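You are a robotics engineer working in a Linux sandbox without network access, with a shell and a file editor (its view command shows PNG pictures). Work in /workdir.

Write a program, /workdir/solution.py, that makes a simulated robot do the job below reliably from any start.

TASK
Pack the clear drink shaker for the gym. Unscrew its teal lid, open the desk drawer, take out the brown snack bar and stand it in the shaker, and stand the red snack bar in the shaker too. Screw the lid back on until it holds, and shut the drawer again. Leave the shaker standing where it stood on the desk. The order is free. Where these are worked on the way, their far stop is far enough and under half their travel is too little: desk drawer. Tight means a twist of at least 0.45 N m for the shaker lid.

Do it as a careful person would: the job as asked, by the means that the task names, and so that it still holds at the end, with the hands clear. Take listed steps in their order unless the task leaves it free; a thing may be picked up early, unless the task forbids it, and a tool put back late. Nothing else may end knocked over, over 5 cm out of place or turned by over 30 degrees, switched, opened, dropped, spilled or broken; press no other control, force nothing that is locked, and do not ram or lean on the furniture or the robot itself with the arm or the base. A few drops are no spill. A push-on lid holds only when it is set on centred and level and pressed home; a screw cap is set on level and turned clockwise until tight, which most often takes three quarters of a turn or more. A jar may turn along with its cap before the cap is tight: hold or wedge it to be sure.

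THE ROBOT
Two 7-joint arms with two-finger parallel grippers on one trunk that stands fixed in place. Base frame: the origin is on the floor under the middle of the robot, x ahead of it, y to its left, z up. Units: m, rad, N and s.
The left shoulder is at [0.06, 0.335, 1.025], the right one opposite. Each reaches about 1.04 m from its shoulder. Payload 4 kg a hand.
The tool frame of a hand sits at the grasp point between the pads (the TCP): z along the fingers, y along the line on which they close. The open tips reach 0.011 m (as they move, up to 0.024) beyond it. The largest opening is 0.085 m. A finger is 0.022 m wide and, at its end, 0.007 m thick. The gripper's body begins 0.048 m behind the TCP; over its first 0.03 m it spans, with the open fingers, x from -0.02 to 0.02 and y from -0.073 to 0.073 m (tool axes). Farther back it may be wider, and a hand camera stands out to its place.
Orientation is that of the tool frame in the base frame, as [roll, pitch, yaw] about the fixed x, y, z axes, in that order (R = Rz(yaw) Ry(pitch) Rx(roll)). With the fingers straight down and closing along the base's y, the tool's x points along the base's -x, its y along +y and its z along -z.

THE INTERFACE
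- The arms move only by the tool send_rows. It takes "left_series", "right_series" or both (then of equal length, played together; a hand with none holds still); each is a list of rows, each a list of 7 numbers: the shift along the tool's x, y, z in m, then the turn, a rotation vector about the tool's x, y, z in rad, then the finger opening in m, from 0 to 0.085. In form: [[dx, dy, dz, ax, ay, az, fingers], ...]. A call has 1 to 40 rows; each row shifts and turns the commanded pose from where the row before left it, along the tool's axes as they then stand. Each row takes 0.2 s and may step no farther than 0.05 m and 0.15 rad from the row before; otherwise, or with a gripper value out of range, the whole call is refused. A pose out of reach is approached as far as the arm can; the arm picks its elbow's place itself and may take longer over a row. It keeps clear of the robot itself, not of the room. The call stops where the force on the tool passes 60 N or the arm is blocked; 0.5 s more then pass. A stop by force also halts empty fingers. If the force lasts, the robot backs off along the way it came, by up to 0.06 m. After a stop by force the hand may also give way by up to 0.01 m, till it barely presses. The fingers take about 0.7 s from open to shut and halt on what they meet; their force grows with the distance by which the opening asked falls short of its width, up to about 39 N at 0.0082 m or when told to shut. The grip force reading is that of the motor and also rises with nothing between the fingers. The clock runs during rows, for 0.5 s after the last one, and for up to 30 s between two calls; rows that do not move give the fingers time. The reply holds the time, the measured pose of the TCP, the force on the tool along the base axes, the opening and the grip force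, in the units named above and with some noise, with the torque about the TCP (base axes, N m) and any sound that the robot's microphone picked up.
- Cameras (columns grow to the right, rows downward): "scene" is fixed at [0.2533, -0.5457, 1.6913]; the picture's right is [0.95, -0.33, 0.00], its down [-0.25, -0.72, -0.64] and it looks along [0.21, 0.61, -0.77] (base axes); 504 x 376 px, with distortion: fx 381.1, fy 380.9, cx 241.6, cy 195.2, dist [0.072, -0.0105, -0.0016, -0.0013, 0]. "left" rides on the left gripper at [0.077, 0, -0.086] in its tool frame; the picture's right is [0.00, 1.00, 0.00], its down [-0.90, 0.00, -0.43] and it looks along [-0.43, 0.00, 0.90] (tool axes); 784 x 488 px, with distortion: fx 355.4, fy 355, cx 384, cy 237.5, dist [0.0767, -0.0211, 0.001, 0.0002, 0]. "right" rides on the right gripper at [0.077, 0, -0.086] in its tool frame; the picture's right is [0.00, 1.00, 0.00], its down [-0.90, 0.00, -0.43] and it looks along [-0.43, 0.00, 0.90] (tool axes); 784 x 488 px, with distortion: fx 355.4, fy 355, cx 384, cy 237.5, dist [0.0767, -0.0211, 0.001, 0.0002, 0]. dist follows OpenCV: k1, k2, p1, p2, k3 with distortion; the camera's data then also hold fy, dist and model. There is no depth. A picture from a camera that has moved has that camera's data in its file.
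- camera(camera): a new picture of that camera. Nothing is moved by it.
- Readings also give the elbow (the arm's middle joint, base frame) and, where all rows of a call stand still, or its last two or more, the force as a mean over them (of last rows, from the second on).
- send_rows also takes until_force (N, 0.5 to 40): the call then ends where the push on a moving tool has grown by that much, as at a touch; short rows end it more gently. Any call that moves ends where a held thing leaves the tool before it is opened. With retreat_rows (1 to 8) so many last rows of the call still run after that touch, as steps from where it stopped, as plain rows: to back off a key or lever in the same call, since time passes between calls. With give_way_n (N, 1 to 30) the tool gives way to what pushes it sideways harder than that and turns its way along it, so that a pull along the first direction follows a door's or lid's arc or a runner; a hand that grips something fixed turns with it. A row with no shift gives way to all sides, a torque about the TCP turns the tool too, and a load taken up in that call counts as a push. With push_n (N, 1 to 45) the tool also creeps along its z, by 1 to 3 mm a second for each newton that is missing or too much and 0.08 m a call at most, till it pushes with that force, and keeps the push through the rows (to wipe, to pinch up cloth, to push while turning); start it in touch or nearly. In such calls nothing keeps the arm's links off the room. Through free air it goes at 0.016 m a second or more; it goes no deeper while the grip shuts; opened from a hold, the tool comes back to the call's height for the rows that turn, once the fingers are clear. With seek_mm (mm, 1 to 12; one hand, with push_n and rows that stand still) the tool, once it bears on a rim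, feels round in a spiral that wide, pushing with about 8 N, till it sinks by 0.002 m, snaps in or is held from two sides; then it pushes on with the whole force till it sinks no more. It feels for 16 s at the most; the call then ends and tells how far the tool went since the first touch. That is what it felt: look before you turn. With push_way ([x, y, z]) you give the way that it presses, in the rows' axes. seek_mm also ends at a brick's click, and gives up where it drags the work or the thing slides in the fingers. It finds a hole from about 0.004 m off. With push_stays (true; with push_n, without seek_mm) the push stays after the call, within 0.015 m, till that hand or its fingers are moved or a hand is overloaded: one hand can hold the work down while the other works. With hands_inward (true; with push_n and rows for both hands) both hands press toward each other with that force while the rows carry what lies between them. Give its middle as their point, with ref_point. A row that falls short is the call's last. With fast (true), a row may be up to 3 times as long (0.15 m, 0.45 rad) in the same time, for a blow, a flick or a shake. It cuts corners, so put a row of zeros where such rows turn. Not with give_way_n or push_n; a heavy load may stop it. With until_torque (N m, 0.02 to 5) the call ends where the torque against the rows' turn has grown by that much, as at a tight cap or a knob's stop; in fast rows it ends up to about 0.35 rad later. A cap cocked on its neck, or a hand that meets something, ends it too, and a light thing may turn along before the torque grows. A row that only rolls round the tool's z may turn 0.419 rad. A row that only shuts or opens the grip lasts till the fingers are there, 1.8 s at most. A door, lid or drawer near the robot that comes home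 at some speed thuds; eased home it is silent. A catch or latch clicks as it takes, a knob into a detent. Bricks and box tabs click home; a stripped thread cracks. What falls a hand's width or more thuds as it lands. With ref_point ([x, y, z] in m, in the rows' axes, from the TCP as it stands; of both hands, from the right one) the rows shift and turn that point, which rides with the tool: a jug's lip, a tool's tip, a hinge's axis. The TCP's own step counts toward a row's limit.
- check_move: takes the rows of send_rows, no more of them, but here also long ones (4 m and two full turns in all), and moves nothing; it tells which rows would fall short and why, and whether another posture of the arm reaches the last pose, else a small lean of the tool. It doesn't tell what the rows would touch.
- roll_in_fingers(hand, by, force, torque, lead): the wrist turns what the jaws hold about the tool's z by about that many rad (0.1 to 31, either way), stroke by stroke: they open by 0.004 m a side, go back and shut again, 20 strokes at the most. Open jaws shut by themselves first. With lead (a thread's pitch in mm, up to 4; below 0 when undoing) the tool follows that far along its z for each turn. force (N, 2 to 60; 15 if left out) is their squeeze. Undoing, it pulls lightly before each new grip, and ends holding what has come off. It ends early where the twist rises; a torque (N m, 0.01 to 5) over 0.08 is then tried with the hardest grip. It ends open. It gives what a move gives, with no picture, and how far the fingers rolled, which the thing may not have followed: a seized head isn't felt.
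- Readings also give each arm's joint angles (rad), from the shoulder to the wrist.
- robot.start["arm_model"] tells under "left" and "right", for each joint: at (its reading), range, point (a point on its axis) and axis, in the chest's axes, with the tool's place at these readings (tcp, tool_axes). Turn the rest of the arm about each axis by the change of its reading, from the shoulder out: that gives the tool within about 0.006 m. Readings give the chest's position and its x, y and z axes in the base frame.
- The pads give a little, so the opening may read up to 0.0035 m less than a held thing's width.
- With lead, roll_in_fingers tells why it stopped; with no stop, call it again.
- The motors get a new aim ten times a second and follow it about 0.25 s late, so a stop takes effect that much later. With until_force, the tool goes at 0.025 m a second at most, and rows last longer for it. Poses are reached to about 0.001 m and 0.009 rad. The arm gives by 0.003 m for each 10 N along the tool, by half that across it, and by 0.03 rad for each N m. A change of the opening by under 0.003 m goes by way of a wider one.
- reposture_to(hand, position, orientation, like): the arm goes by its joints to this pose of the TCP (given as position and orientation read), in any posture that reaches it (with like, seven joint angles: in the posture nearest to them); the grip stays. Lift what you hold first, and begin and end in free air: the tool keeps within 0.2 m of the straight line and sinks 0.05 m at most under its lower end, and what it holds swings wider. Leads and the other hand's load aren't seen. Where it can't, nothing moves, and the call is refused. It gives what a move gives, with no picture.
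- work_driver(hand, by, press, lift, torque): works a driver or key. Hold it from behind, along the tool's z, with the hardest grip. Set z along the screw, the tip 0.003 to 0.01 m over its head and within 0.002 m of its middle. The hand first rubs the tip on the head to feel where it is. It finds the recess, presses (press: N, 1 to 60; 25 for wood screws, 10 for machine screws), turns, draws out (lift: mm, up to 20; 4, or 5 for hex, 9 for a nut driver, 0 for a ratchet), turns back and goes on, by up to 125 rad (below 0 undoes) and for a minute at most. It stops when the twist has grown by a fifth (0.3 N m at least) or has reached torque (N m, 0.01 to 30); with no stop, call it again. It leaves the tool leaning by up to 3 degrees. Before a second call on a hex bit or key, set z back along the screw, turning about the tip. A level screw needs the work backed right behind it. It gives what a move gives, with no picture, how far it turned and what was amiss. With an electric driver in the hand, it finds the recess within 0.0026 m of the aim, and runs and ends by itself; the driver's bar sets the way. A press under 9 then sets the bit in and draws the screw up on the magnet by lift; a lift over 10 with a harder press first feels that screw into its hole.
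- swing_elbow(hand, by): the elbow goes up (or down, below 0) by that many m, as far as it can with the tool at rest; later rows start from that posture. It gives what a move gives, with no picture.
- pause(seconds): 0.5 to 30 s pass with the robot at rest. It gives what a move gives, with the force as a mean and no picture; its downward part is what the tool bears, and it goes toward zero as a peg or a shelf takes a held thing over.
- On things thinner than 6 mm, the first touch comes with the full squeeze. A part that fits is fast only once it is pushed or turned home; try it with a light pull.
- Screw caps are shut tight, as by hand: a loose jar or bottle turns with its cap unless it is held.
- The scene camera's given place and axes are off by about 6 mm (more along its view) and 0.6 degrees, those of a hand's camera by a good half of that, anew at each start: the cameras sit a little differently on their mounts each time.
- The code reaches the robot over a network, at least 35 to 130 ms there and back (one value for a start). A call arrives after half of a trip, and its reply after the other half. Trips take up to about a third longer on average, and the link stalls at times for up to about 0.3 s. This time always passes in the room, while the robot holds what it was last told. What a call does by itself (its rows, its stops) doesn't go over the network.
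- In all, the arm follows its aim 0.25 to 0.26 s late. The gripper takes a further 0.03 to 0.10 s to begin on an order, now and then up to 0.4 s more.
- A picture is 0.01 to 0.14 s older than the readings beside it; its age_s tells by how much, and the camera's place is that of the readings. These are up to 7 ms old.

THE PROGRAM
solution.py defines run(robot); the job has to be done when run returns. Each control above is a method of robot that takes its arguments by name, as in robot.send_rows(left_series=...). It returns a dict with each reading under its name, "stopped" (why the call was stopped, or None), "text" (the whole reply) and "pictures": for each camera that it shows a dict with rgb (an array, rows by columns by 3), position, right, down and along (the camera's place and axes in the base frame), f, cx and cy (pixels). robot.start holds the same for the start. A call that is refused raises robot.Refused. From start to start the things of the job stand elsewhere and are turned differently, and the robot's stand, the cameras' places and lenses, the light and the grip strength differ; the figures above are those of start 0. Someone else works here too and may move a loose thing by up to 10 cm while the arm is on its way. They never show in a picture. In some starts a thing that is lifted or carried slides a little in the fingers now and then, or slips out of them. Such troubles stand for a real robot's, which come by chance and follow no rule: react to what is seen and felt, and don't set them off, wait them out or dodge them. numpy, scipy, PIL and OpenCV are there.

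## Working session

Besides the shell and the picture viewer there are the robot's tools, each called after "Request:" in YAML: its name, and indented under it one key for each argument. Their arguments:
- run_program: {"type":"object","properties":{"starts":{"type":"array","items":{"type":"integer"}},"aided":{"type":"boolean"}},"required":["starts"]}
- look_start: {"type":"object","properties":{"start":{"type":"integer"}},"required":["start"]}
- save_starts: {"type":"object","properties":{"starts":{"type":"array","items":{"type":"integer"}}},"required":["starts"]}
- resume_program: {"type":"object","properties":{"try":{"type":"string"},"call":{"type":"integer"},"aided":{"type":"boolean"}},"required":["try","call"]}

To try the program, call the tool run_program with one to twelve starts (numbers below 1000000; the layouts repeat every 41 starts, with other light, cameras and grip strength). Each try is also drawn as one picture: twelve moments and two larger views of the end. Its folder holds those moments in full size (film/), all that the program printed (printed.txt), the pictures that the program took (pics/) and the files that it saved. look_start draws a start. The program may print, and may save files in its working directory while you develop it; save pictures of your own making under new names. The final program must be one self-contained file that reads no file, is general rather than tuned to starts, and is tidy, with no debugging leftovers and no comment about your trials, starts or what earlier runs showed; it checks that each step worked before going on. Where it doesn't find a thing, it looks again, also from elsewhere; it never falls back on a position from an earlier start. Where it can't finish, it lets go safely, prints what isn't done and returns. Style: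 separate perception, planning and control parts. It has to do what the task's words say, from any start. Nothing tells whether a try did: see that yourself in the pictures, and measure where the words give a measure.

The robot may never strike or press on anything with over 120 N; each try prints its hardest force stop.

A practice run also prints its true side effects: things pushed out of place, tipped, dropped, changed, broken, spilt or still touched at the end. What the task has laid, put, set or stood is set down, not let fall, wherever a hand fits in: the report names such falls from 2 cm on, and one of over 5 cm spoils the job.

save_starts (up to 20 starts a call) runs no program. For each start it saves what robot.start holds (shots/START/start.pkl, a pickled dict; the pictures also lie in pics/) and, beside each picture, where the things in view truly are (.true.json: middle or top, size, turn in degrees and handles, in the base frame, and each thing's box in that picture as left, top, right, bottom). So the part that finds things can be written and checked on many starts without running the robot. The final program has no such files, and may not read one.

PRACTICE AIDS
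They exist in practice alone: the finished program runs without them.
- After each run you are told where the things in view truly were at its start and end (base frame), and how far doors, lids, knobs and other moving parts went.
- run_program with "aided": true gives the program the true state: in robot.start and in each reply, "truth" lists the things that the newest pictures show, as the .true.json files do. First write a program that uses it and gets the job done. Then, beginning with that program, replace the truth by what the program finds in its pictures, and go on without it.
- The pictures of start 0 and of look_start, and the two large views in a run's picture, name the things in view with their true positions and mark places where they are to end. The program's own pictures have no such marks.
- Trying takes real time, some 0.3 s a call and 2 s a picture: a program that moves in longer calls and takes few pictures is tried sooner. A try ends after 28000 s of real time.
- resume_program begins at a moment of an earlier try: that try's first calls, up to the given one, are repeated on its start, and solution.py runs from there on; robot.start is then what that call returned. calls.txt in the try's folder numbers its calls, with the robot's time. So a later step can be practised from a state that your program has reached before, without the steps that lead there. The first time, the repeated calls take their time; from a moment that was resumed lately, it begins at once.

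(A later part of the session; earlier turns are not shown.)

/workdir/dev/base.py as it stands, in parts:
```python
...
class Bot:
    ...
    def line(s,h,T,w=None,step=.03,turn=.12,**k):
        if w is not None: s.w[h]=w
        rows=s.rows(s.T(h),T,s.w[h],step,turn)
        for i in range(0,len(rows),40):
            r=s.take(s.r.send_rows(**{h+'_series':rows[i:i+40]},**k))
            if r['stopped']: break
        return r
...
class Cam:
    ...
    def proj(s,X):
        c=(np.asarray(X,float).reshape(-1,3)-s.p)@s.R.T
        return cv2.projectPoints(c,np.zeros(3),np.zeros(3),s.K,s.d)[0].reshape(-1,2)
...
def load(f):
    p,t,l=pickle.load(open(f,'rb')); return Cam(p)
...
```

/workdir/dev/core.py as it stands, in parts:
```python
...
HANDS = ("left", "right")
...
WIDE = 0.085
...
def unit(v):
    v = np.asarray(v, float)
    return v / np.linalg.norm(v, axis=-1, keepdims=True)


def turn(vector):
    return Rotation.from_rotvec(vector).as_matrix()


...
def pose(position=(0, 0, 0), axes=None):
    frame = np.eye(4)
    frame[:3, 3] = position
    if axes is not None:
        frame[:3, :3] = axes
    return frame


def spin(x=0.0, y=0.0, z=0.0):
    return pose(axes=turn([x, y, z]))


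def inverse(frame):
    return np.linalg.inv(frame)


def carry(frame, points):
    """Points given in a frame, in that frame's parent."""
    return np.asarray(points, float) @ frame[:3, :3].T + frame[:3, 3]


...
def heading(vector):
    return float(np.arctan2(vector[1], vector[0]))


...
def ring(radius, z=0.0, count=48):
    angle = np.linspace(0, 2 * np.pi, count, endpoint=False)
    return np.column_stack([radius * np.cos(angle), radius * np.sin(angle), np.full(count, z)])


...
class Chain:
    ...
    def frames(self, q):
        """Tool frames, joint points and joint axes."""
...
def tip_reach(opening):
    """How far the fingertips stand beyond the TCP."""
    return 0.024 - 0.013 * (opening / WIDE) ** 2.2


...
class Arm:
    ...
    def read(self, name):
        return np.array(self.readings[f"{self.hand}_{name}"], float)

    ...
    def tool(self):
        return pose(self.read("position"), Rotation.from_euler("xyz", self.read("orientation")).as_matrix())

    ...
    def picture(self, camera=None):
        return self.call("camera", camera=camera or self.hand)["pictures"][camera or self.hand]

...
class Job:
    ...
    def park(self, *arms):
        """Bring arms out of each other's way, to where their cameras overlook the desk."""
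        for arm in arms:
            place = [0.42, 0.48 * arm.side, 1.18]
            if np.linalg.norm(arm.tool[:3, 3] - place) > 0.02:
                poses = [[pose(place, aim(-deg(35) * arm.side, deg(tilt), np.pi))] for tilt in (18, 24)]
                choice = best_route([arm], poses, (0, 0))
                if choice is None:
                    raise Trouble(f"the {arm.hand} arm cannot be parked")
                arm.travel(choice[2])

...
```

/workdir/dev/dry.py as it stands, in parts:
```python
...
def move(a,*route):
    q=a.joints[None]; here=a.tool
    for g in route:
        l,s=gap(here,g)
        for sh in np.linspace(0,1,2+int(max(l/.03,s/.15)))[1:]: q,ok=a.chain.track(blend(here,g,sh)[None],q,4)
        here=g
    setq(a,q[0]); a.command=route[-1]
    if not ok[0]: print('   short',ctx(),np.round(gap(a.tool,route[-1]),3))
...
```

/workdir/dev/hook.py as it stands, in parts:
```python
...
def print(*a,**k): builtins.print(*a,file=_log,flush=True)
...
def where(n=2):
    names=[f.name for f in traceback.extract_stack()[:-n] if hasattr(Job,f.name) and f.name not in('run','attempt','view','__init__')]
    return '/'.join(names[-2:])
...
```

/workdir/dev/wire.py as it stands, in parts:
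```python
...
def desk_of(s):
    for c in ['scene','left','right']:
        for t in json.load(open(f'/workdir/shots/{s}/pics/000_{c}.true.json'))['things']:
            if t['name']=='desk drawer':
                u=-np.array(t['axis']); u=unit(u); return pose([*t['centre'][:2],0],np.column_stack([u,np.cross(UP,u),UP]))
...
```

View /workdir/pics/m.png

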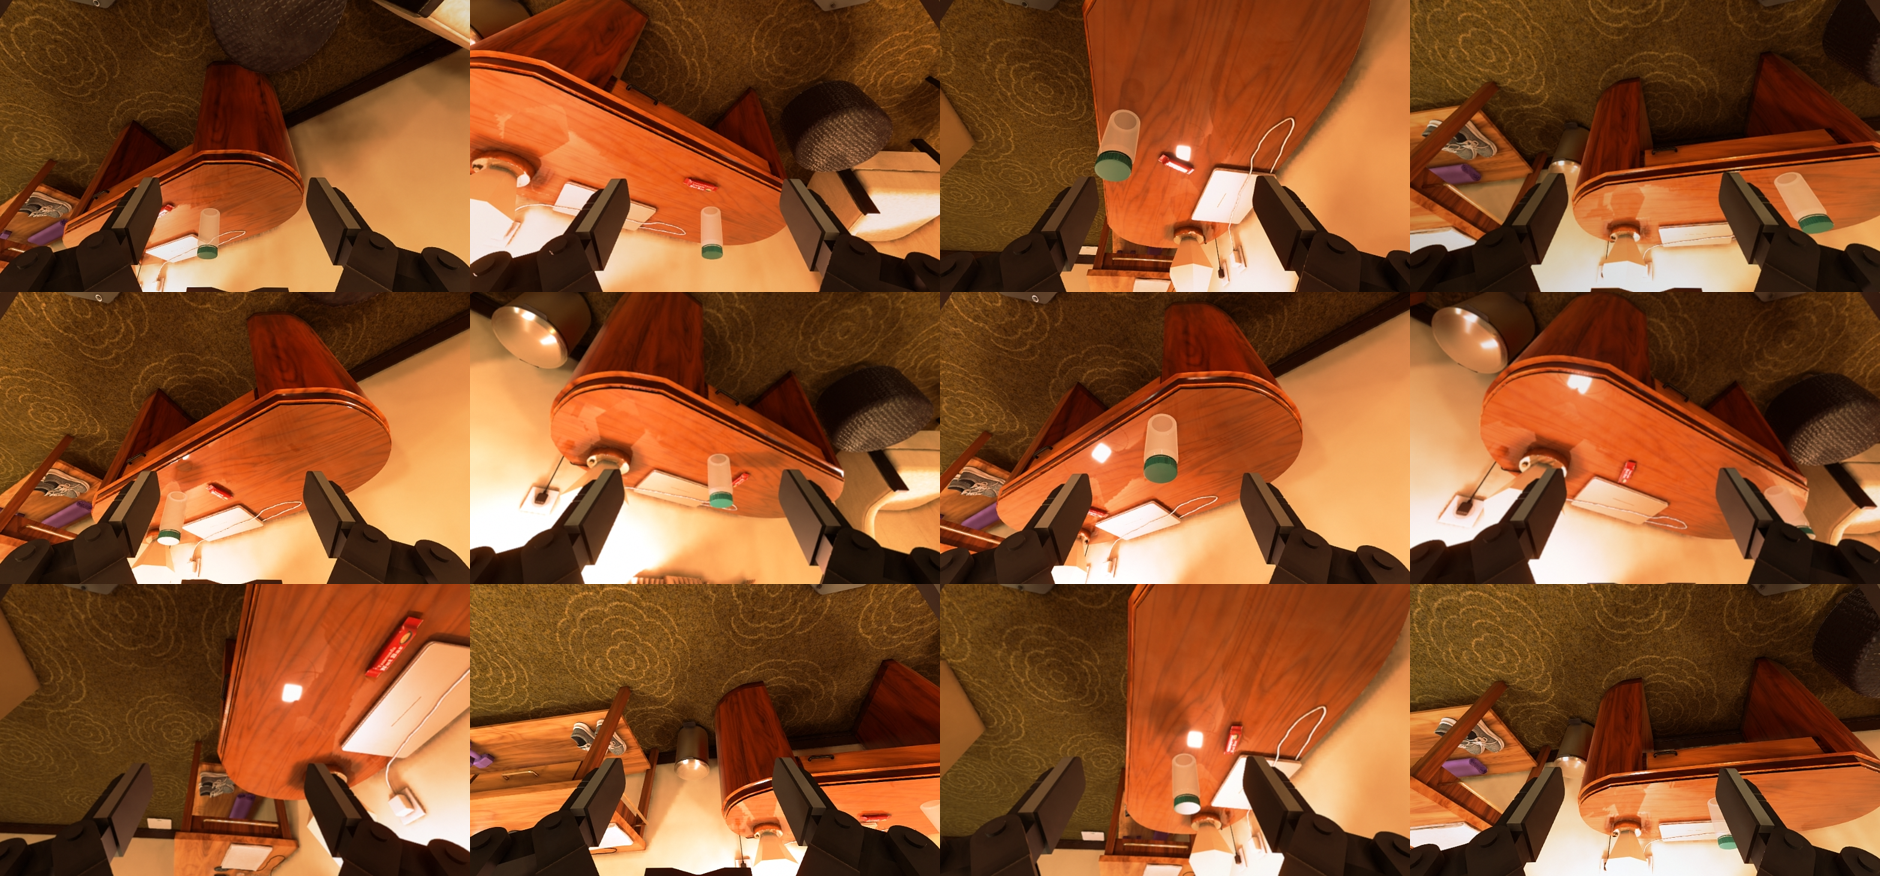

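```bash
cd /workdir && sed -i 's/for tilt in (18, 24)\]/for tilt in (32, 38)]/' src/e_job.py && cat > dev/data.py <<'E'
import sys,pickle,glob,json,time,os; sys.path.insert(0,'/workdir/dev')
from core import *
np.set_printoptions(precision=4, suppress=True, linewidth=200)
def rec(f):
    f=f[:-4]; d=pickle.load(open(f+'.pkl','rb')); d['picture']['rgb']=cv2.imread(f+'.png')[:,:,::-1].copy(); d['file']=f
    d['cam']=os.path.basename(f).split('_')[1]; d['start']=int(f.split('_start')[1].split('/')[0]); d['tag']=f.split('/')[-2][:3]+'_%d_'%d['start']+os.path.basename(f)[1:6]; return d
def files(pat,runs='0[1-9]*'): return sorted(glob.glob(f'/workdir/runs/{runs}_start*/v*{pat}.png'))
def start_of(k): return pickle.load(open(f'/workdir/shots/{k}/start.pkl','rb'))
def tool_of(r,h): return pose(r[h+'_position'],Rotation.from_euler('xyz',r[h+'_orientation']).as_matrix())
def save(ims,cols,out='m'):
    h=max(i.shape[0] for i in ims); w=max(i.shape[1] for i in ims); W=np.zeros((h*((len(ims)+cols-1)//cols),w*cols,3),np.uint8)
    for k,i in enumerate(ims):
        i=np.clip(i,0,255).astype(np.uint8); W[k//cols*h:k//cols*h+i.shape[0],k%cols*w:k%cols*w+i.shape[1]]=i if i.ndim==3 else i[...,None]
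    cv2.imwrite(f'/workdir/pics/{out}.png',W[:,:,::-1])
E
cd dev && python - <<'E'
from data import *
from base import Cam
print({(c,start_of(k)['pictures'][c].get('model')) for k in range(40) for c in ('scene','left','right')})
ims=[]
for f in files('take_shaker-close_in','018')[::16][:6]:
    d=rec(f); c=Cam(d['picture']); im=cv2.resize(d['picture']['rgb'],None,fx=3,fy=3,interpolation=cv2.INTER_CUBIC); im=(255*(im/255.)**.7).astype(np.uint8)
    w=d['width']/2; t=tip_reach(d['width'])
    for s in(1,-1):
        for x in(.011,-.011):
            for y in (w,w+.007):
                for z in (t,t-.0375):
                    uv=(c.proj(carry(d['tool'],[x,s*y,z]))[0]+.5)*3; cv2.circle(im,tuple(uv.astype(int)),3,(0,255,0),-1)
    ims.append(np.hstack([im[810:1290,450:900],im[810:1290,1410:1860]]))
save(ims,2)
E
```

```text
{('right', 'radial'), ('scene', 'radial'), ('left', 'radial')}
```

View /workdir/pics/m.png

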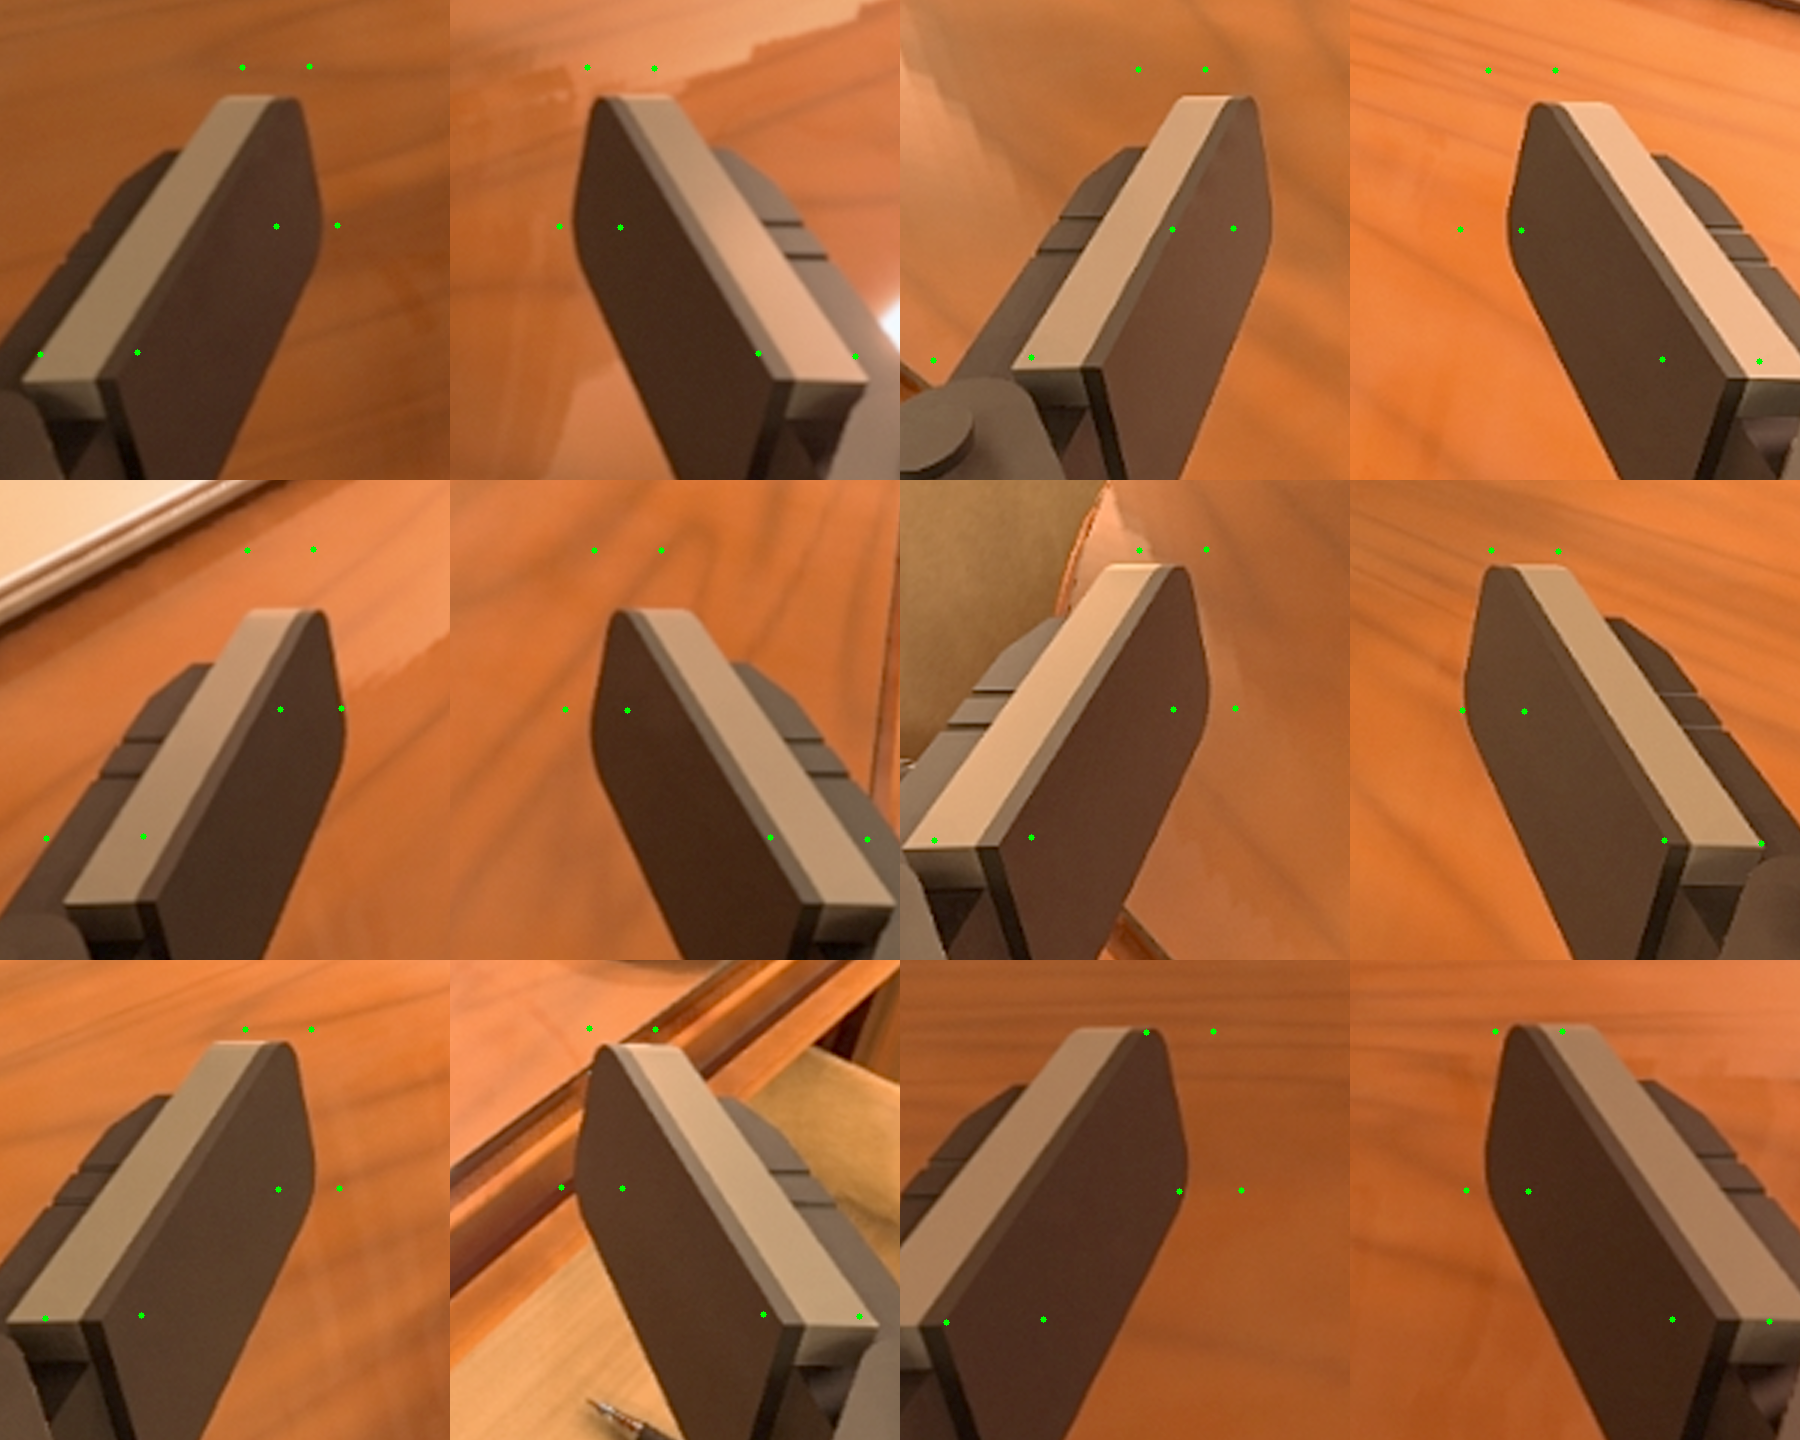

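```bash
cd /workdir && cat > src/b_see.py <<'E'

# ================================================================ perception

class View:
    """A picture, its camera, and the part of it that the robot does not hide."""

    def __init__(self, picture, nudge=0.0):
        self.rgb = cv2.GaussianBlur(picture["rgb"].astype(np.float32), (0, 0), 0.7)
        self.place = np.array(picture["position"]) + nudge
        self.axes = np.array([picture[name] for name in ("right", "down", "along")])
        self.focal = np.array([picture["f"], picture.get("fy", picture["f"])])
        self.centre = np.array([picture["cx"], picture["cy"]])
        self.lens = picture.get("dist", np.zeros(5))
        self.clear = np.ones(self.rgb.shape[:2], np.float32)

    def depth(self, points):
        return (points - self.place) @ self.axes[2]

    def project(self, points):
        local = (points - self.place) @ self.axes.T
        x, y = np.moveaxis(local[..., :2] / np.maximum(local[..., 2:], 1e-4), -1, 0)
        k1, k2, p1, p2, k3 = self.lens
        r = np.minimum(x * x + y * y, 2.0)
        gain = 1 + r * (k1 + r * (k2 + r * k3)) + 2 * (p1 * y.clip(-2, 2) + p2 * x.clip(-2, 2))
        return np.clip(np.stack([x * gain + p2 * r, y * gain + p1 * r], -1), -30, 30) * self.focal + self.centre

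    @staticmethod
    def sample(image, pixels):
        spots = pixels.astype(np.float32).reshape(-1, pixels.shape[-2], 2)
        return cv2.remap(image, spots, None, cv2.INTER_LINEAR).reshape(pixels.shape[:-1] + image.shape[2:])

    def hide(self, points):
        """Leave out what lies behind a convex body."""
        points = points[self.depth(points) > 0.01]
        if len(points) > 2:
            cv2.fillConvexPoly(self.clear, cv2.convexHull(self.project(points).round().astype(np.int32)), 0.0)
E
./build stub x4; cd dev; python - <<'E'
from data import *
from wire import desk_of
u,v=np.meshgrid(np.arange(.55,-.3,-.003),np.arange(.75,-.85,-.003),indexing='ij'); G=np.stack([u,v,0*u+.78],-1)
acc=[];ims=[]
for f in files('','022'):
    d=rec(f); V=View(d['picture']); D=desk_of(d['start']%41); px=V.project(carry(D,G)); o=V.sample(V.rgb,px); ok=V.sample(V.clear,px)>.99
    if d['cam']!='scene': acc.append(np.where(ok[...,None],o,np.nan))
    if d['start'] in(42,44,50): ims.append(o)
import warnings; warnings.simplefilter('ignore')
m=np.nan_to_num(np.nanmedian(acc,0)); m=cv2.resize(m,None,fx=3,fy=3,interpolation=cv2.INTER_CUBIC)
for a in np.arange(-.2,.51,.1):
    for b in np.arange(-.8,.71,.1): cv2.circle(m,(int((.75-b)*1000+1),int((.55-a)*1000+1)),2 if abs(a)+abs(b)>1e-6 else 6,(0,255,255),-1)
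save([m],1,'n'); save(ims,3)
E
```

```text
(no output)
```

View /workdir/pics/m.png

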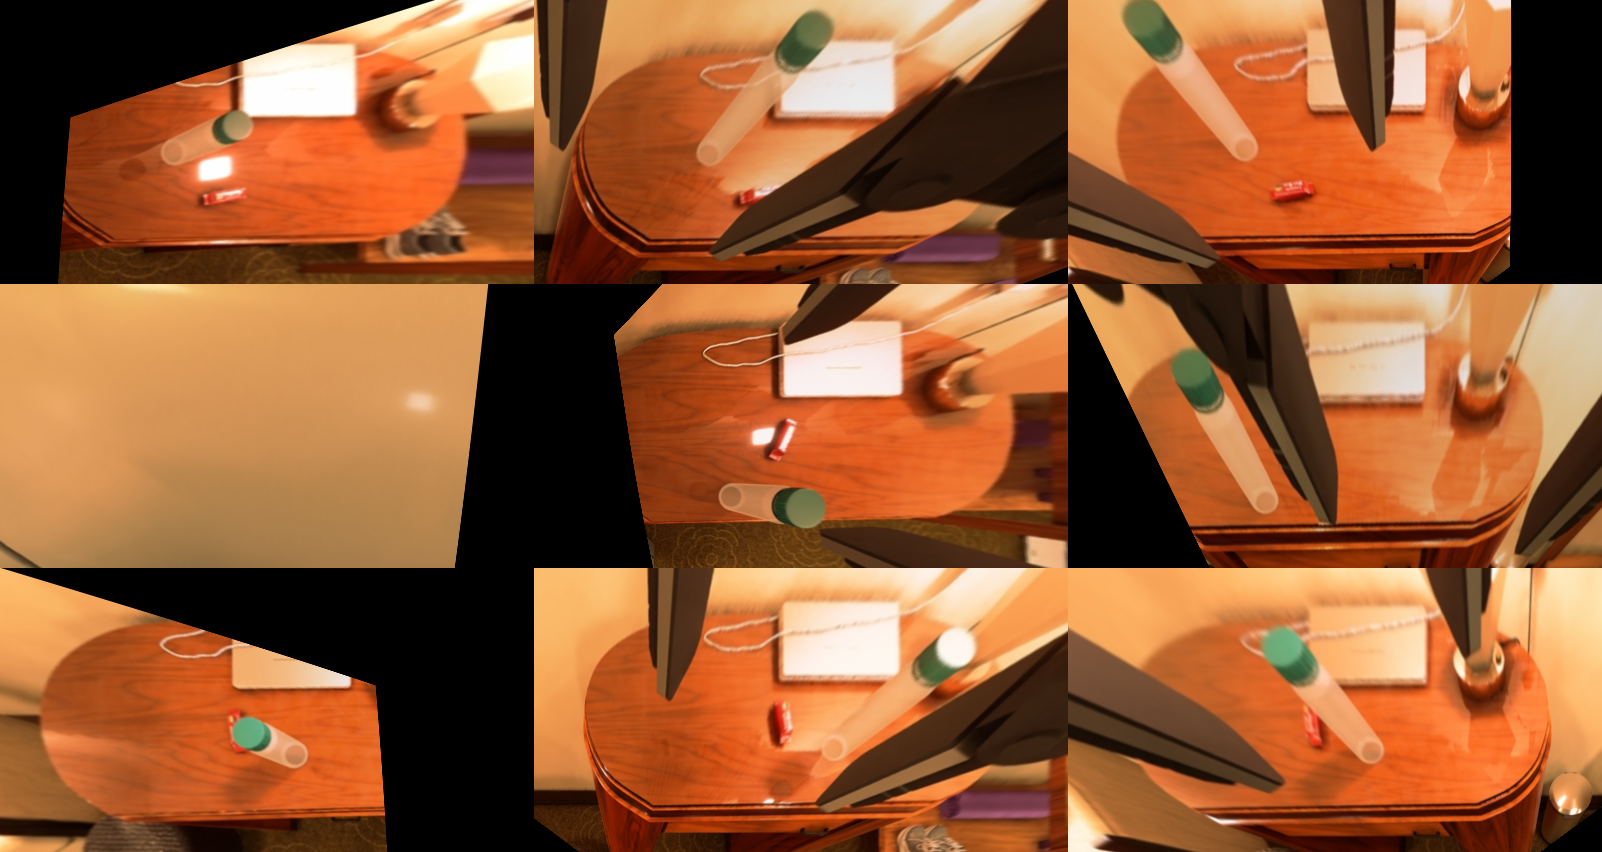

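View /workdir/pics/n.png

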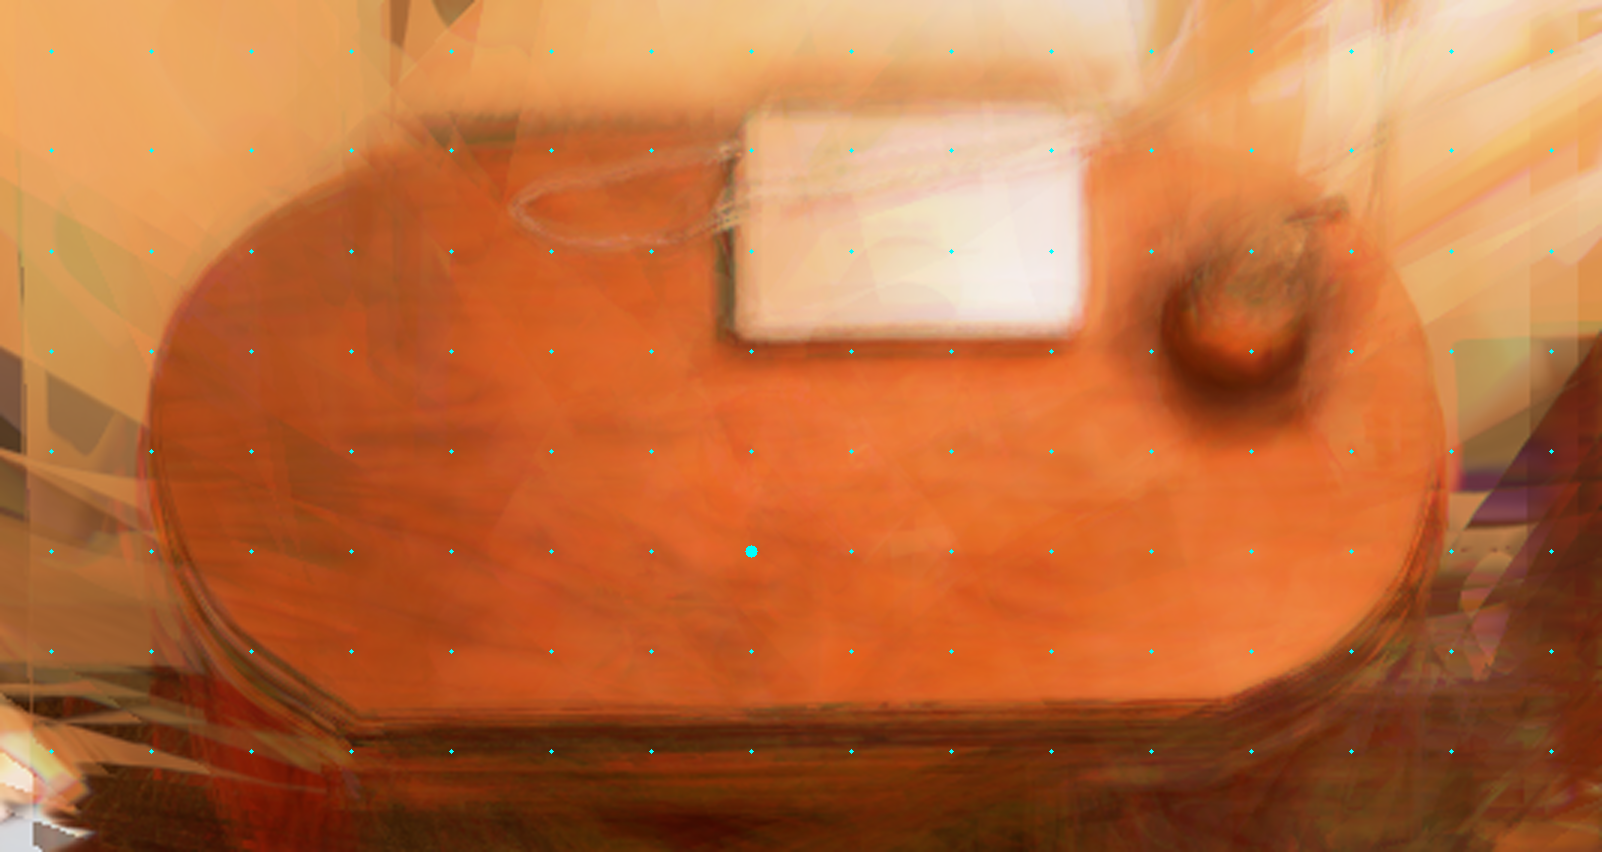

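```bash
cd /workdir && cat >> src/b_see.py <<'E'


def nudged(frame, moves):
    """The frame after each of some moves (a shift and a turn, in its own axes)."""
    steps = np.tile(np.eye(4), (len(moves), 1, 1))
    steps[:, :3, :3], steps[:, :3, 3] = turn(moves[:, 3:]), moves[:, :3]
    return frame @ steps


def lattice(steps, count):
    """All moves of up to so many steps either way along each axis whose step is not zero; the first is no move."""
    multiples = sorted(range(-count, count + 1), key=abs)
    return np.array(list(itertools.product(*(step * np.array(multiples) if step else (0.0,) for step in steps))))


def settle(frame, score, steps, halvings=3):
    """Move a frame by ever smaller steps to where a score is highest."""
    moves = lattice(steps, 2 if np.count_nonzero(steps) < 4 else 1)
    for _ in range(halvings):
        for _ in range(6):
            trials = nudged(frame, moves)
            best = score(trials).argmax()
            frame = trials[best]
            if best == 0:
                break
        moves = moves / 2
    return frame


class Edges:
    """Spots along straight edges of a thing, each with its outward direction in one view."""

    def __init__(self, view, frame, starts, ends, spacing=5.0):
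        def pixels(points):
            return view.project(carry(frame, points))

        counts = np.clip(np.linalg.norm(pixels(ends) - pixels(starts), axis=1) / spacing, 1, 24).astype(int)
        self.number = np.repeat(np.arange(len(starts)), counts)
        runs = (ends - starts)[self.number]
        self.points = starts[self.number] + runs * np.concatenate([(np.arange(n) + 0.5) / n for n in counts])[:, None]
        self.normals = unit(pixels(self.points + 0.01 * runs) - pixels(self.points) + 1e-9)[:, ::-1] * [-1, 1]
        self.view = view

    @classmethod
    def around(cls, view, frame, corners):
        """The edges of a level polygon whose corners run anticlockwise."""
        return cls(view, frame, corners, np.roll(corners, -1, axis=0))

    @classmethod
    def silhouette(cls, view, frame, body):
        """The outline of a convex body."""
        pixels = view.project(carry(frame, body)).astype(np.float32)
        return cls.around(view, frame, body[cv2.convexHull(pixels, clockwise=True, returnPoints=False)[:, 0]])

    def contrast(self, image, frames, reach):
        """For each frame and spot, how much higher the image is just inside than just outside; 0 where hidden."""
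        view = self.view
        pixels = view.project(self.points @ np.swapaxes(frames[:, :3, :3], 1, 2) + frames[:, None, :3, 3])
        inner, outer = pixels - reach * self.normals, pixels + reach * self.normals
        step = view.sample(image, inner) - view.sample(image, outer)
        if image.ndim == 3:
            step = np.linalg.norm(step, axis=-1)
        return step * (view.sample(view.clear, inner) * view.sample(view.clear, outer) > 0.99)
E
./build stub x4; cd dev; cat > cal.py <<'E'
from data import *
cams=[]
for k in range(40):
    r=start_of(k)
    for h in HANDS: cams.append([(View(r['pictures'][h]),tool_of(r,h))])
def model(g):
    E=[]
    for s in(1,-1):
        E+=[((.011,s*g[0],-.026),(.011,s*g[0],.006)),((.011,s*g[1],-.026),(.011,s*g[1],.006)),((.011,s*.0445,g[2]),(.011,s*.049,g[2])),
            ((-.011,s*g[3],-.02),(-.011,s*g[3],.005)),((-.006,s*.0425,g[4]),(.007,s*.0425,g[4])),((.011,s*.0435,g[5]),(.011,s*.0485,g[5]))]
    E=np.array(E); return E[:,0],E[:,1]
def fit(cam,g,start=None):
    v,T=cam[0]; e=Edges(v,T,*model(g),spacing=3)
    sc=lambda reach:(lambda F: np.tanh(e.contrast(v.rgb,F,reach)/60).mean(1))
    if start is None:
        F=nudged(T,lattice((.0015,.0015,.002,0,0,0),5)); F=F[sc(2.5)(F).argmax()]
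    else: F=T@pose(start)
    F=settle(F,sc(1.3),(.0006,.0006,.0008,0,0,0),4); return (inverse(T)@F)[:3,3],sc(1.3)(F[None])[0],e
g=np.array([.0438,.0500,-.0275,.0425,.0105,.009]); S=[None]*len(cams)
for it in range(5):
    t=time.time(); R=[fit(c,g,s if it>2 else None) for c,s in zip(cams,S)]; S=np.array([r[0] for r in R]); m=np.median(S,0) if it<3 else S.mean(0)
    print(g*1000,'mean',S.mean(0)*1000,'sd',S.std(0)*1000,'score',np.percentile([r[1] for r in R],[0,10,50]),round(time.time()-t))
    m[1]=0; S=S-m
    for j in range(6):
        ds=np.arange(-.003,.0031,.0001); tot=[]
        for d in ds:
            gg=g.copy(); gg[j]+=d; a,b=model(gg); x=0
            for c,s in list(zip(cams,S))[::2]:
                v,T=c[0]; F=T@pose(s); x+=np.tanh(Edges(v,F,a[j::6],b[j::6],3).contrast(v.rgb,F[None],1.3)/60).mean()
            tot.append(x)
        if it==4: print(j,np.round(np.array(tot)[::3]/40,2))
        g[j]+=ds[np.argmax(tot)]
print(g*1000); print(np.abs(S).max(0)*1000)
E
python cal.py
```

```text
[ 43.8  50.  -27.5  42.5  10.5   9. ] mean [0.0309 0.2597 0.7112] sd [2.7945 2.2414 3.9566] score [0.5605 0.6426 0.7057] 16
[ 44.1  49.2 -26.8  42.7  10.7   7.5] mean [0.1153 0.2494 0.125 ] sd [2.7087 2.2232 3.9162] score [0.5691 0.837  0.9036] 16
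[ 44.3  49.5 -26.3  42.8  10.8   8.1] mean [-0.2456  0.2766 -0.01  ] sd [2.703 2.26  3.902] score [0.7735 0.8439 0.9057] 15
[ 44.3  49.4 -26.3  42.8  10.8   8.1] mean [-0.1997  0.2738 -0.0525] sd [2.6923 2.2587 3.8981] score [0.7746 0.8438 0.9054] 4
[ 44.2  49.3 -26.5  42.7  10.7   7.7] mean [-0.0403  0.2738  0.025 ] sd [2.6891 2.2534 3.8897] score [0.7734 0.8441 0.906 ] 4
0 [0.02 0.03 0.04 0.1  0.19 0.21 0.15 0.13 0.54 0.89 0.94 0.85 0.46 0.11 0.04 0.03 0.03 0.03 0.03 0.03 0.03]
1 [0.03 0.03 0.03 0.03 0.03 0.03 0.07 0.2  0.61 0.89 0.93 0.85 0.47 0.19 0.17 0.16 0.15 0.17 0.21 0.3  0.47]
2 [0.09 0.08 0.1  0.12 0.17 0.23 0.29 0.35 0.52 0.75 0.86 0.73 0.41 0.16 0.08 0.06 0.06 0.06 0.06 0.06 0.06]
3 [0.13 0.13 0.13 0.13 0.13 0.13 0.17 0.3  0.65 0.89 0.93 0.89 0.64 0.27 0.1  0.04 0.03 0.03 0.02 0.02 0.02]
4 [0.07 0.1  0.15 0.21 0.29 0.4  0.5  0.59 0.66 0.7  0.71 0.7  0.67 0.6  0.51 0.41 0.32 0.24 0.19 0.16 0.14]
5 [0.21 0.22 0.23 0.26 0.31 0.38 0.48 0.6  0.7  0.77 0.8  0.78 0.71 0.59 0.46 0.33 0.26 0.23 0.21 0.21 0.22]
[ 44.2  49.3 -26.5  42.7  10.7   7.7]
[ 7.14    5.1    11.5275]
```

```bash
cd /workdir && cat >> src/b_see.py <<'E'


def box(x, y, z):
    return np.array(list(itertools.product(x, y, z)))


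def finger_bodies(width):
    """Convex bodies, in the tool frame, that cover the fingers and the palm."""
    inner, tip = width / 2 - 0.001, tip_reach(width) + 0.001
    pad = box((-0.012, 0.012), (inner, inner + 0.011), (tip - 0.04, tip))
    heel = box((-0.014, 0.016), (inner, inner + 0.026), (tip - 0.036,))
    back = np.vstack([heel, box((-0.008, 0.008), (inner + 0.016,), (tip - 0.01,))])
    link = np.vstack([heel, box((-0.02, 0.022), (0.008, 0.075), (-0.062,))])
    palm = box((-0.02, 0.034), (0, 0.03), (-0.07, -0.054))
    return [body * [1, side, 1] for side in (1, -1) for body in (pad, back, link, palm)]


# Straight edges of a fully open finger's pad, in the tool frame: starts and ends.
PAD_EDGES = np.array([
    [(0.011, 0.0442, -0.026), (0.011, 0.0442, 0.006)], [(0.011, 0.0493, -0.026), (0.011, 0.0493, 0.006)],
    [(0.011, 0.0445, -0.0264), (0.011, 0.049, -0.0264)], [(0.011, 0.0435, 0.0079), (0.011, 0.0485, 0.0079)],
    [(-0.011, 0.0427, -0.02), (-0.011, 0.0427, 0.005)], [(-0.006, 0.0425, 0.0108), (0.007, 0.0425, 0.0108)]])


class Eye:
    """A hand's camera, which learns how it sits on its mount from the finger pads in its pictures."""

    def __init__(self):
        self.offset, self.match = np.zeros(3), 0.0

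    def calibrate(self, picture, tool):
        view = View(picture)
        edges = Edges(view, tool, *np.vstack([PAD_EDGES, PAD_EDGES * [1, -1, 1]]).transpose(1, 0, 2))

        def match(frames, reach=1.3):
            return np.tanh(edges.contrast(view.rgb, frames, reach) / 60).mean(1)

        trials = nudged(tool, lattice((0.0014, 0.0012, 0.002, 0, 0, 0), 7))
        seen = settle(trials[match(trials, 2.5).argmax()], match, (0.0006, 0.0006, 0.0008, 0, 0, 0))
        if match(seen[None])[0] > max(self.match, 0.45):
            self.offset, self.match = -(inverse(tool) @ seen)[:3, 3], match(seen[None])[0]

    def view(self, picture, tool, width):
        if width > WIDE - 0.001 and self.match < 0.8:
            self.calibrate(picture, tool)
        view = View(picture, tool[:3, :3] @ self.offset)
        for body in finger_bodies(width):
            view.hide(carry(tool, body))
        return view
E
./build stub x4; cd dev; cat >> data.py <<'E'
_eyes={}
def view_of(d):
    if d['cam']=='scene': return View(d['picture'])
    key=(d['start'],d['cam'])
    if key not in _eyes:
        cache=f'/workdir/dev/cache/{key[0]}_{key[1]}.pkl'; e=Eye()
        if os.path.exists(cache): e.offset,e.match=pickle.load(open(cache,'rb'))
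        else:
            for f in sorted(glob.glob(os.path.dirname(d['file'])+f'/v*_{d["cam"]}_*.png'))[:3]:
                x=rec(f); e.view(x['picture'],x['tool'],x['width'])
            os.makedirs('/workdir/dev/cache',exist_ok=True); pickle.dump((e.offset,e.match),open(cache,'wb'))
        e.calibrate=lambda *a:None; _eyes[key]=e
    return _eyes[key].view(d['picture'],d['tool'],d['width'])
def truth(d,name,pred=lambda t:True):
    return next((t for t in d['truth'] or [] if t['name']==name and pred(t)),None)
E
python - <<'E'
from data import *
ims=[]
for n in '042 048 171 108'.split():
    d=rec(glob.glob(f'/workdir/runs/018_start4/v{n}*.png')[0]); v=view_of(d); print(d['width']); im=255*(v.rgb/255)**.6; im[...,2]+=120*(1-v.clear); ims.append(im[220:])
save(ims,2); print(truth(d,'drink shaker')); print(truth(d,'snack bar'))
E
```

```text
0.0285
0.085
0.0109
0.0583
{'name': 'drink shaker', 'centre': [0.74, 0.101, 0.864], 'size': [0.082, 0.082, 0.168], 'yaw': -137.0, 'tilt': 0, 'foot_top_z': [0.78, 0.948]}
{'name': 'snack bar', 'centre': [0.727, -0.226, 0.656], 'size': [0.125, 0.034, 0.021], 'yaw': -7.0, 'tilt': 0, 'foot_top_z': [0.646, 0.667]}
```

View /workdir/pics/m.png

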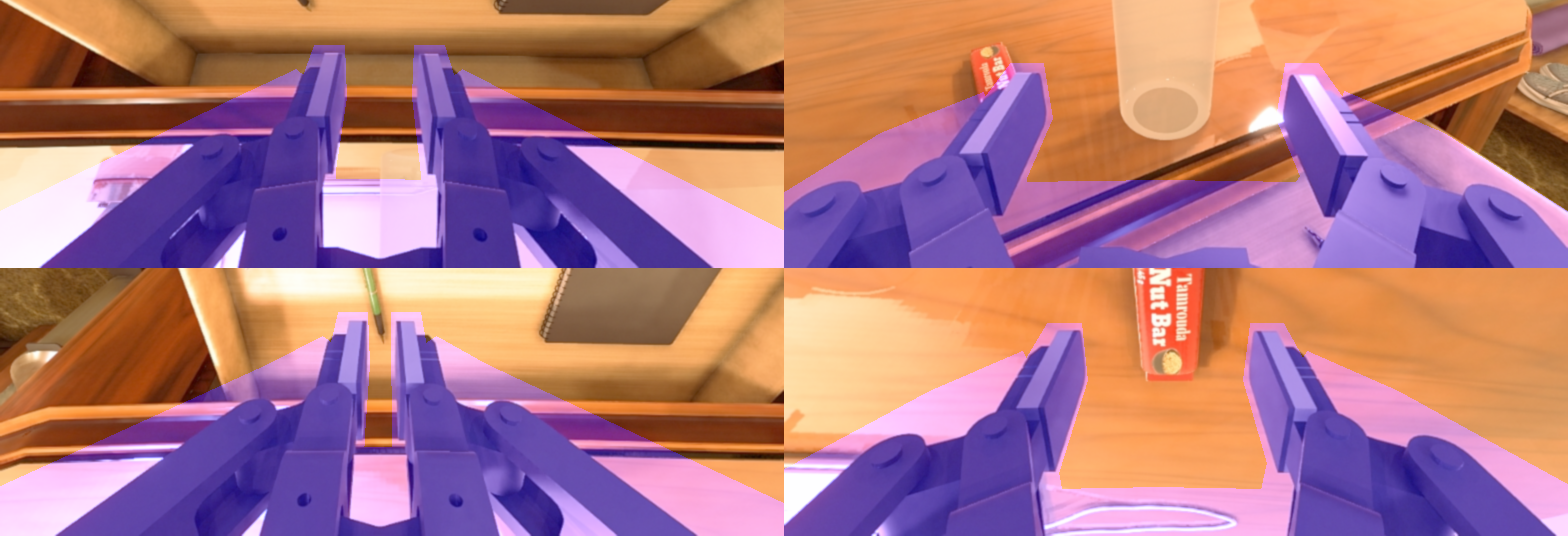

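```bash
cd /workdir && python - <<'E'
s=open('src/b_see.py').read()
s=s.replace("(inner, inner + 0.026), (tip - 0.036,))","(inner, inner + 0.021), (tip - 0.036,))").replace("box((-0.008, 0.008), (inner + 0.016,), (tip - 0.01,))","box((-0.008, 0.008), (inner + 0.016,), (tip - 0.006,))")
s=s.replace("box((-0.02, 0.022), (0.008, 0.075), (-0.062,))","box((-0.02, 0.02), (0.008, 0.058 + 0.2 * width), (-0.06,))").replace("(-0.07, -0.054))","(-0.07, -0.058))")
open('src/b_see.py','w').write(s)
E
./build stub x4; cd dev; cat > ringfit.py <<'E'
from data import *
def teal(v):
    r,g,b=np.moveaxis(v.rgb,-1,0); return np.clip((g-r)/(g+r+20)+.25,0,.5)*2
def torus(R,r,h): return np.vstack([ring(R+r*np.cos(a),h+r*np.sin(a),48) for a in np.arange(8)*np.pi/4])
S=[]
for f in files('take_shaker*'):
    d=rec(f)
    if d['cam']=='scene' or 'overview' in f: continue
    t=truth(d,'drink shaker')
    if not t: continue
    v=view_of(d); F=pose([*t['centre'][:2],.78]); dist=np.linalg.norm((v.place-F[:3,3])[:2]); S.append((d,v,F,dist,teal(v)))
print(len(S),np.round(np.percentile([s[3] for s in S],[0,20,40,50,60,80,100]),3))
for R,r in [(.0385,.0012),(.0375,.0012),(.038,.0008),(.038,.0015),(.039,.0012)]:
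    out=[]
    for d,v,F,dist,T in S[::2]:
        X=F@spin(z=heading(F[:3,3]-v.place))@pose([0,0,.143]); G=X; body=torus(R,r,0)
        for reach,st in((4,.002),(1.5,.0006)):
            e=Edges.silhouette(v,G,body); G=settle(G,lambda Fs:e.contrast(T,Fs,reach).mean(1),(st,st/2,st/2,0,0,0))
        out.append([dist,d['capped'],*(1000*(inverse(X)@G)[:3,3]),e.contrast(T,G[None],1.5).mean()])
    o=np.array(out); print(R,r)
    for lo,hi in((0,.11),(.11,.2),(.2,.4)):
        m=o[(o[:,0]>lo)&(o[:,0]<hi)&(o[:,1]==0)]; print('  ',len(m),np.median(m[:,2:],0).round(2),m[:,2:].std(0).round(2))
E
python ringfit.py
```

```text
205 [0.076 0.082 0.155 0.157 0.159 0.241 0.249]
0.0385 0.0012
   28 [ 3.07 -1.11 -3.07  0.05] [9.96 6.   4.1  0.08]
   17 [-2.    2.45 -2.1   0.06] [7.93 2.98 2.31 0.06]
   28 [14.35  0.01  0.35  0.22] [2.56 0.84 1.17 0.05]
0.0375 0.0012
   28 [ 1.6  -0.44 -3.11  0.05] [10.26  5.69  4.3   0.08]
   17 [ 0.45  1.2  -1.58  0.06] [9.96 3.38 3.   0.06]
   28 [7.83 0.1  2.19 0.22] [2.47 0.8  1.22 0.05]
0.038 0.0008
   28 [ 2.98 -0.29 -2.89  0.06] [11.32  6.43  4.15  0.08]
   17 [ 6.7   0.53 -0.85  0.07] [10.89  2.85  2.4   0.08]
   28 [8.2  0.14 2.15 0.22] [2.83 0.77 1.37 0.05]
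0.038 0.0015
   28 [ 3.5  -0.23 -2.35  0.06] [7.71 5.28 4.61 0.11]
   17 [-2.2   1.47 -1.6   0.06] [10.83  3.72  2.75  0.07]
   28 [13.28  0.02  0.86  0.21] [2.39 0.81 1.04 0.05]
0.039 0.0012
   28 [ 0.85 -1.65 -3.    0.05] [9.25 5.84 4.06 0.09]
   17 [-0.    2.23 -2.3   0.06] [6.77 3.64 2.44 0.06]
   28 [17.35  0.06 -0.34  0.22] [2.68 0.81 1.24 0.05]
```

```bash
cd /workdir/dev; cat > rv.py <<'E'
from data import *
def teal(v):
    r,g,b=np.moveaxis(v.rgb,-1,0); return np.clip((g-r)/(g+r+20)+.25,0,.5)*2
def torus(R,r,h): return np.vstack([ring(R+r*np.cos(a),h+r*np.sin(a),48) for a in np.arange(8)*np.pi/4])
ims=[]
for n,z in (('139',5),('141',3),('144',1.4),('048',5)):
    d=rec(glob.glob(f'/workdir/runs/018_start4/v{n}*.png')[0]); v=view_of(d); t=truth(d,'drink shaker'); F=pose([*t['centre'][:2],.78+.143]); e=Edges.silhouette(v,F,torus(.0385,.0012,0)); px=v.project(carry(F,e.points))
    c=px.mean(0); M=np.array([[z,0,350-z*c[0]],[0,z,110-z*c[1]]]); 
    for im in (d['picture']['rgb'],np.dstack([teal(v)*255]*3).astype(np.uint8)):
        im=cv2.warpAffine(im,M,(700,220),flags=cv2.INTER_CUBIC)
        for p,nn in zip(px*z+M[:,2],e.normals): cv2.line(im,tuple(p.round().astype(int)),tuple((p+6*nn).round().astype(int)),(0,0,255),1); im[int(round(p[1])),int(round(p[0]))]=(255,0,0)
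        ims.append(im)
save(ims,2)
E
python rv.py
```

```text
(no output)
```

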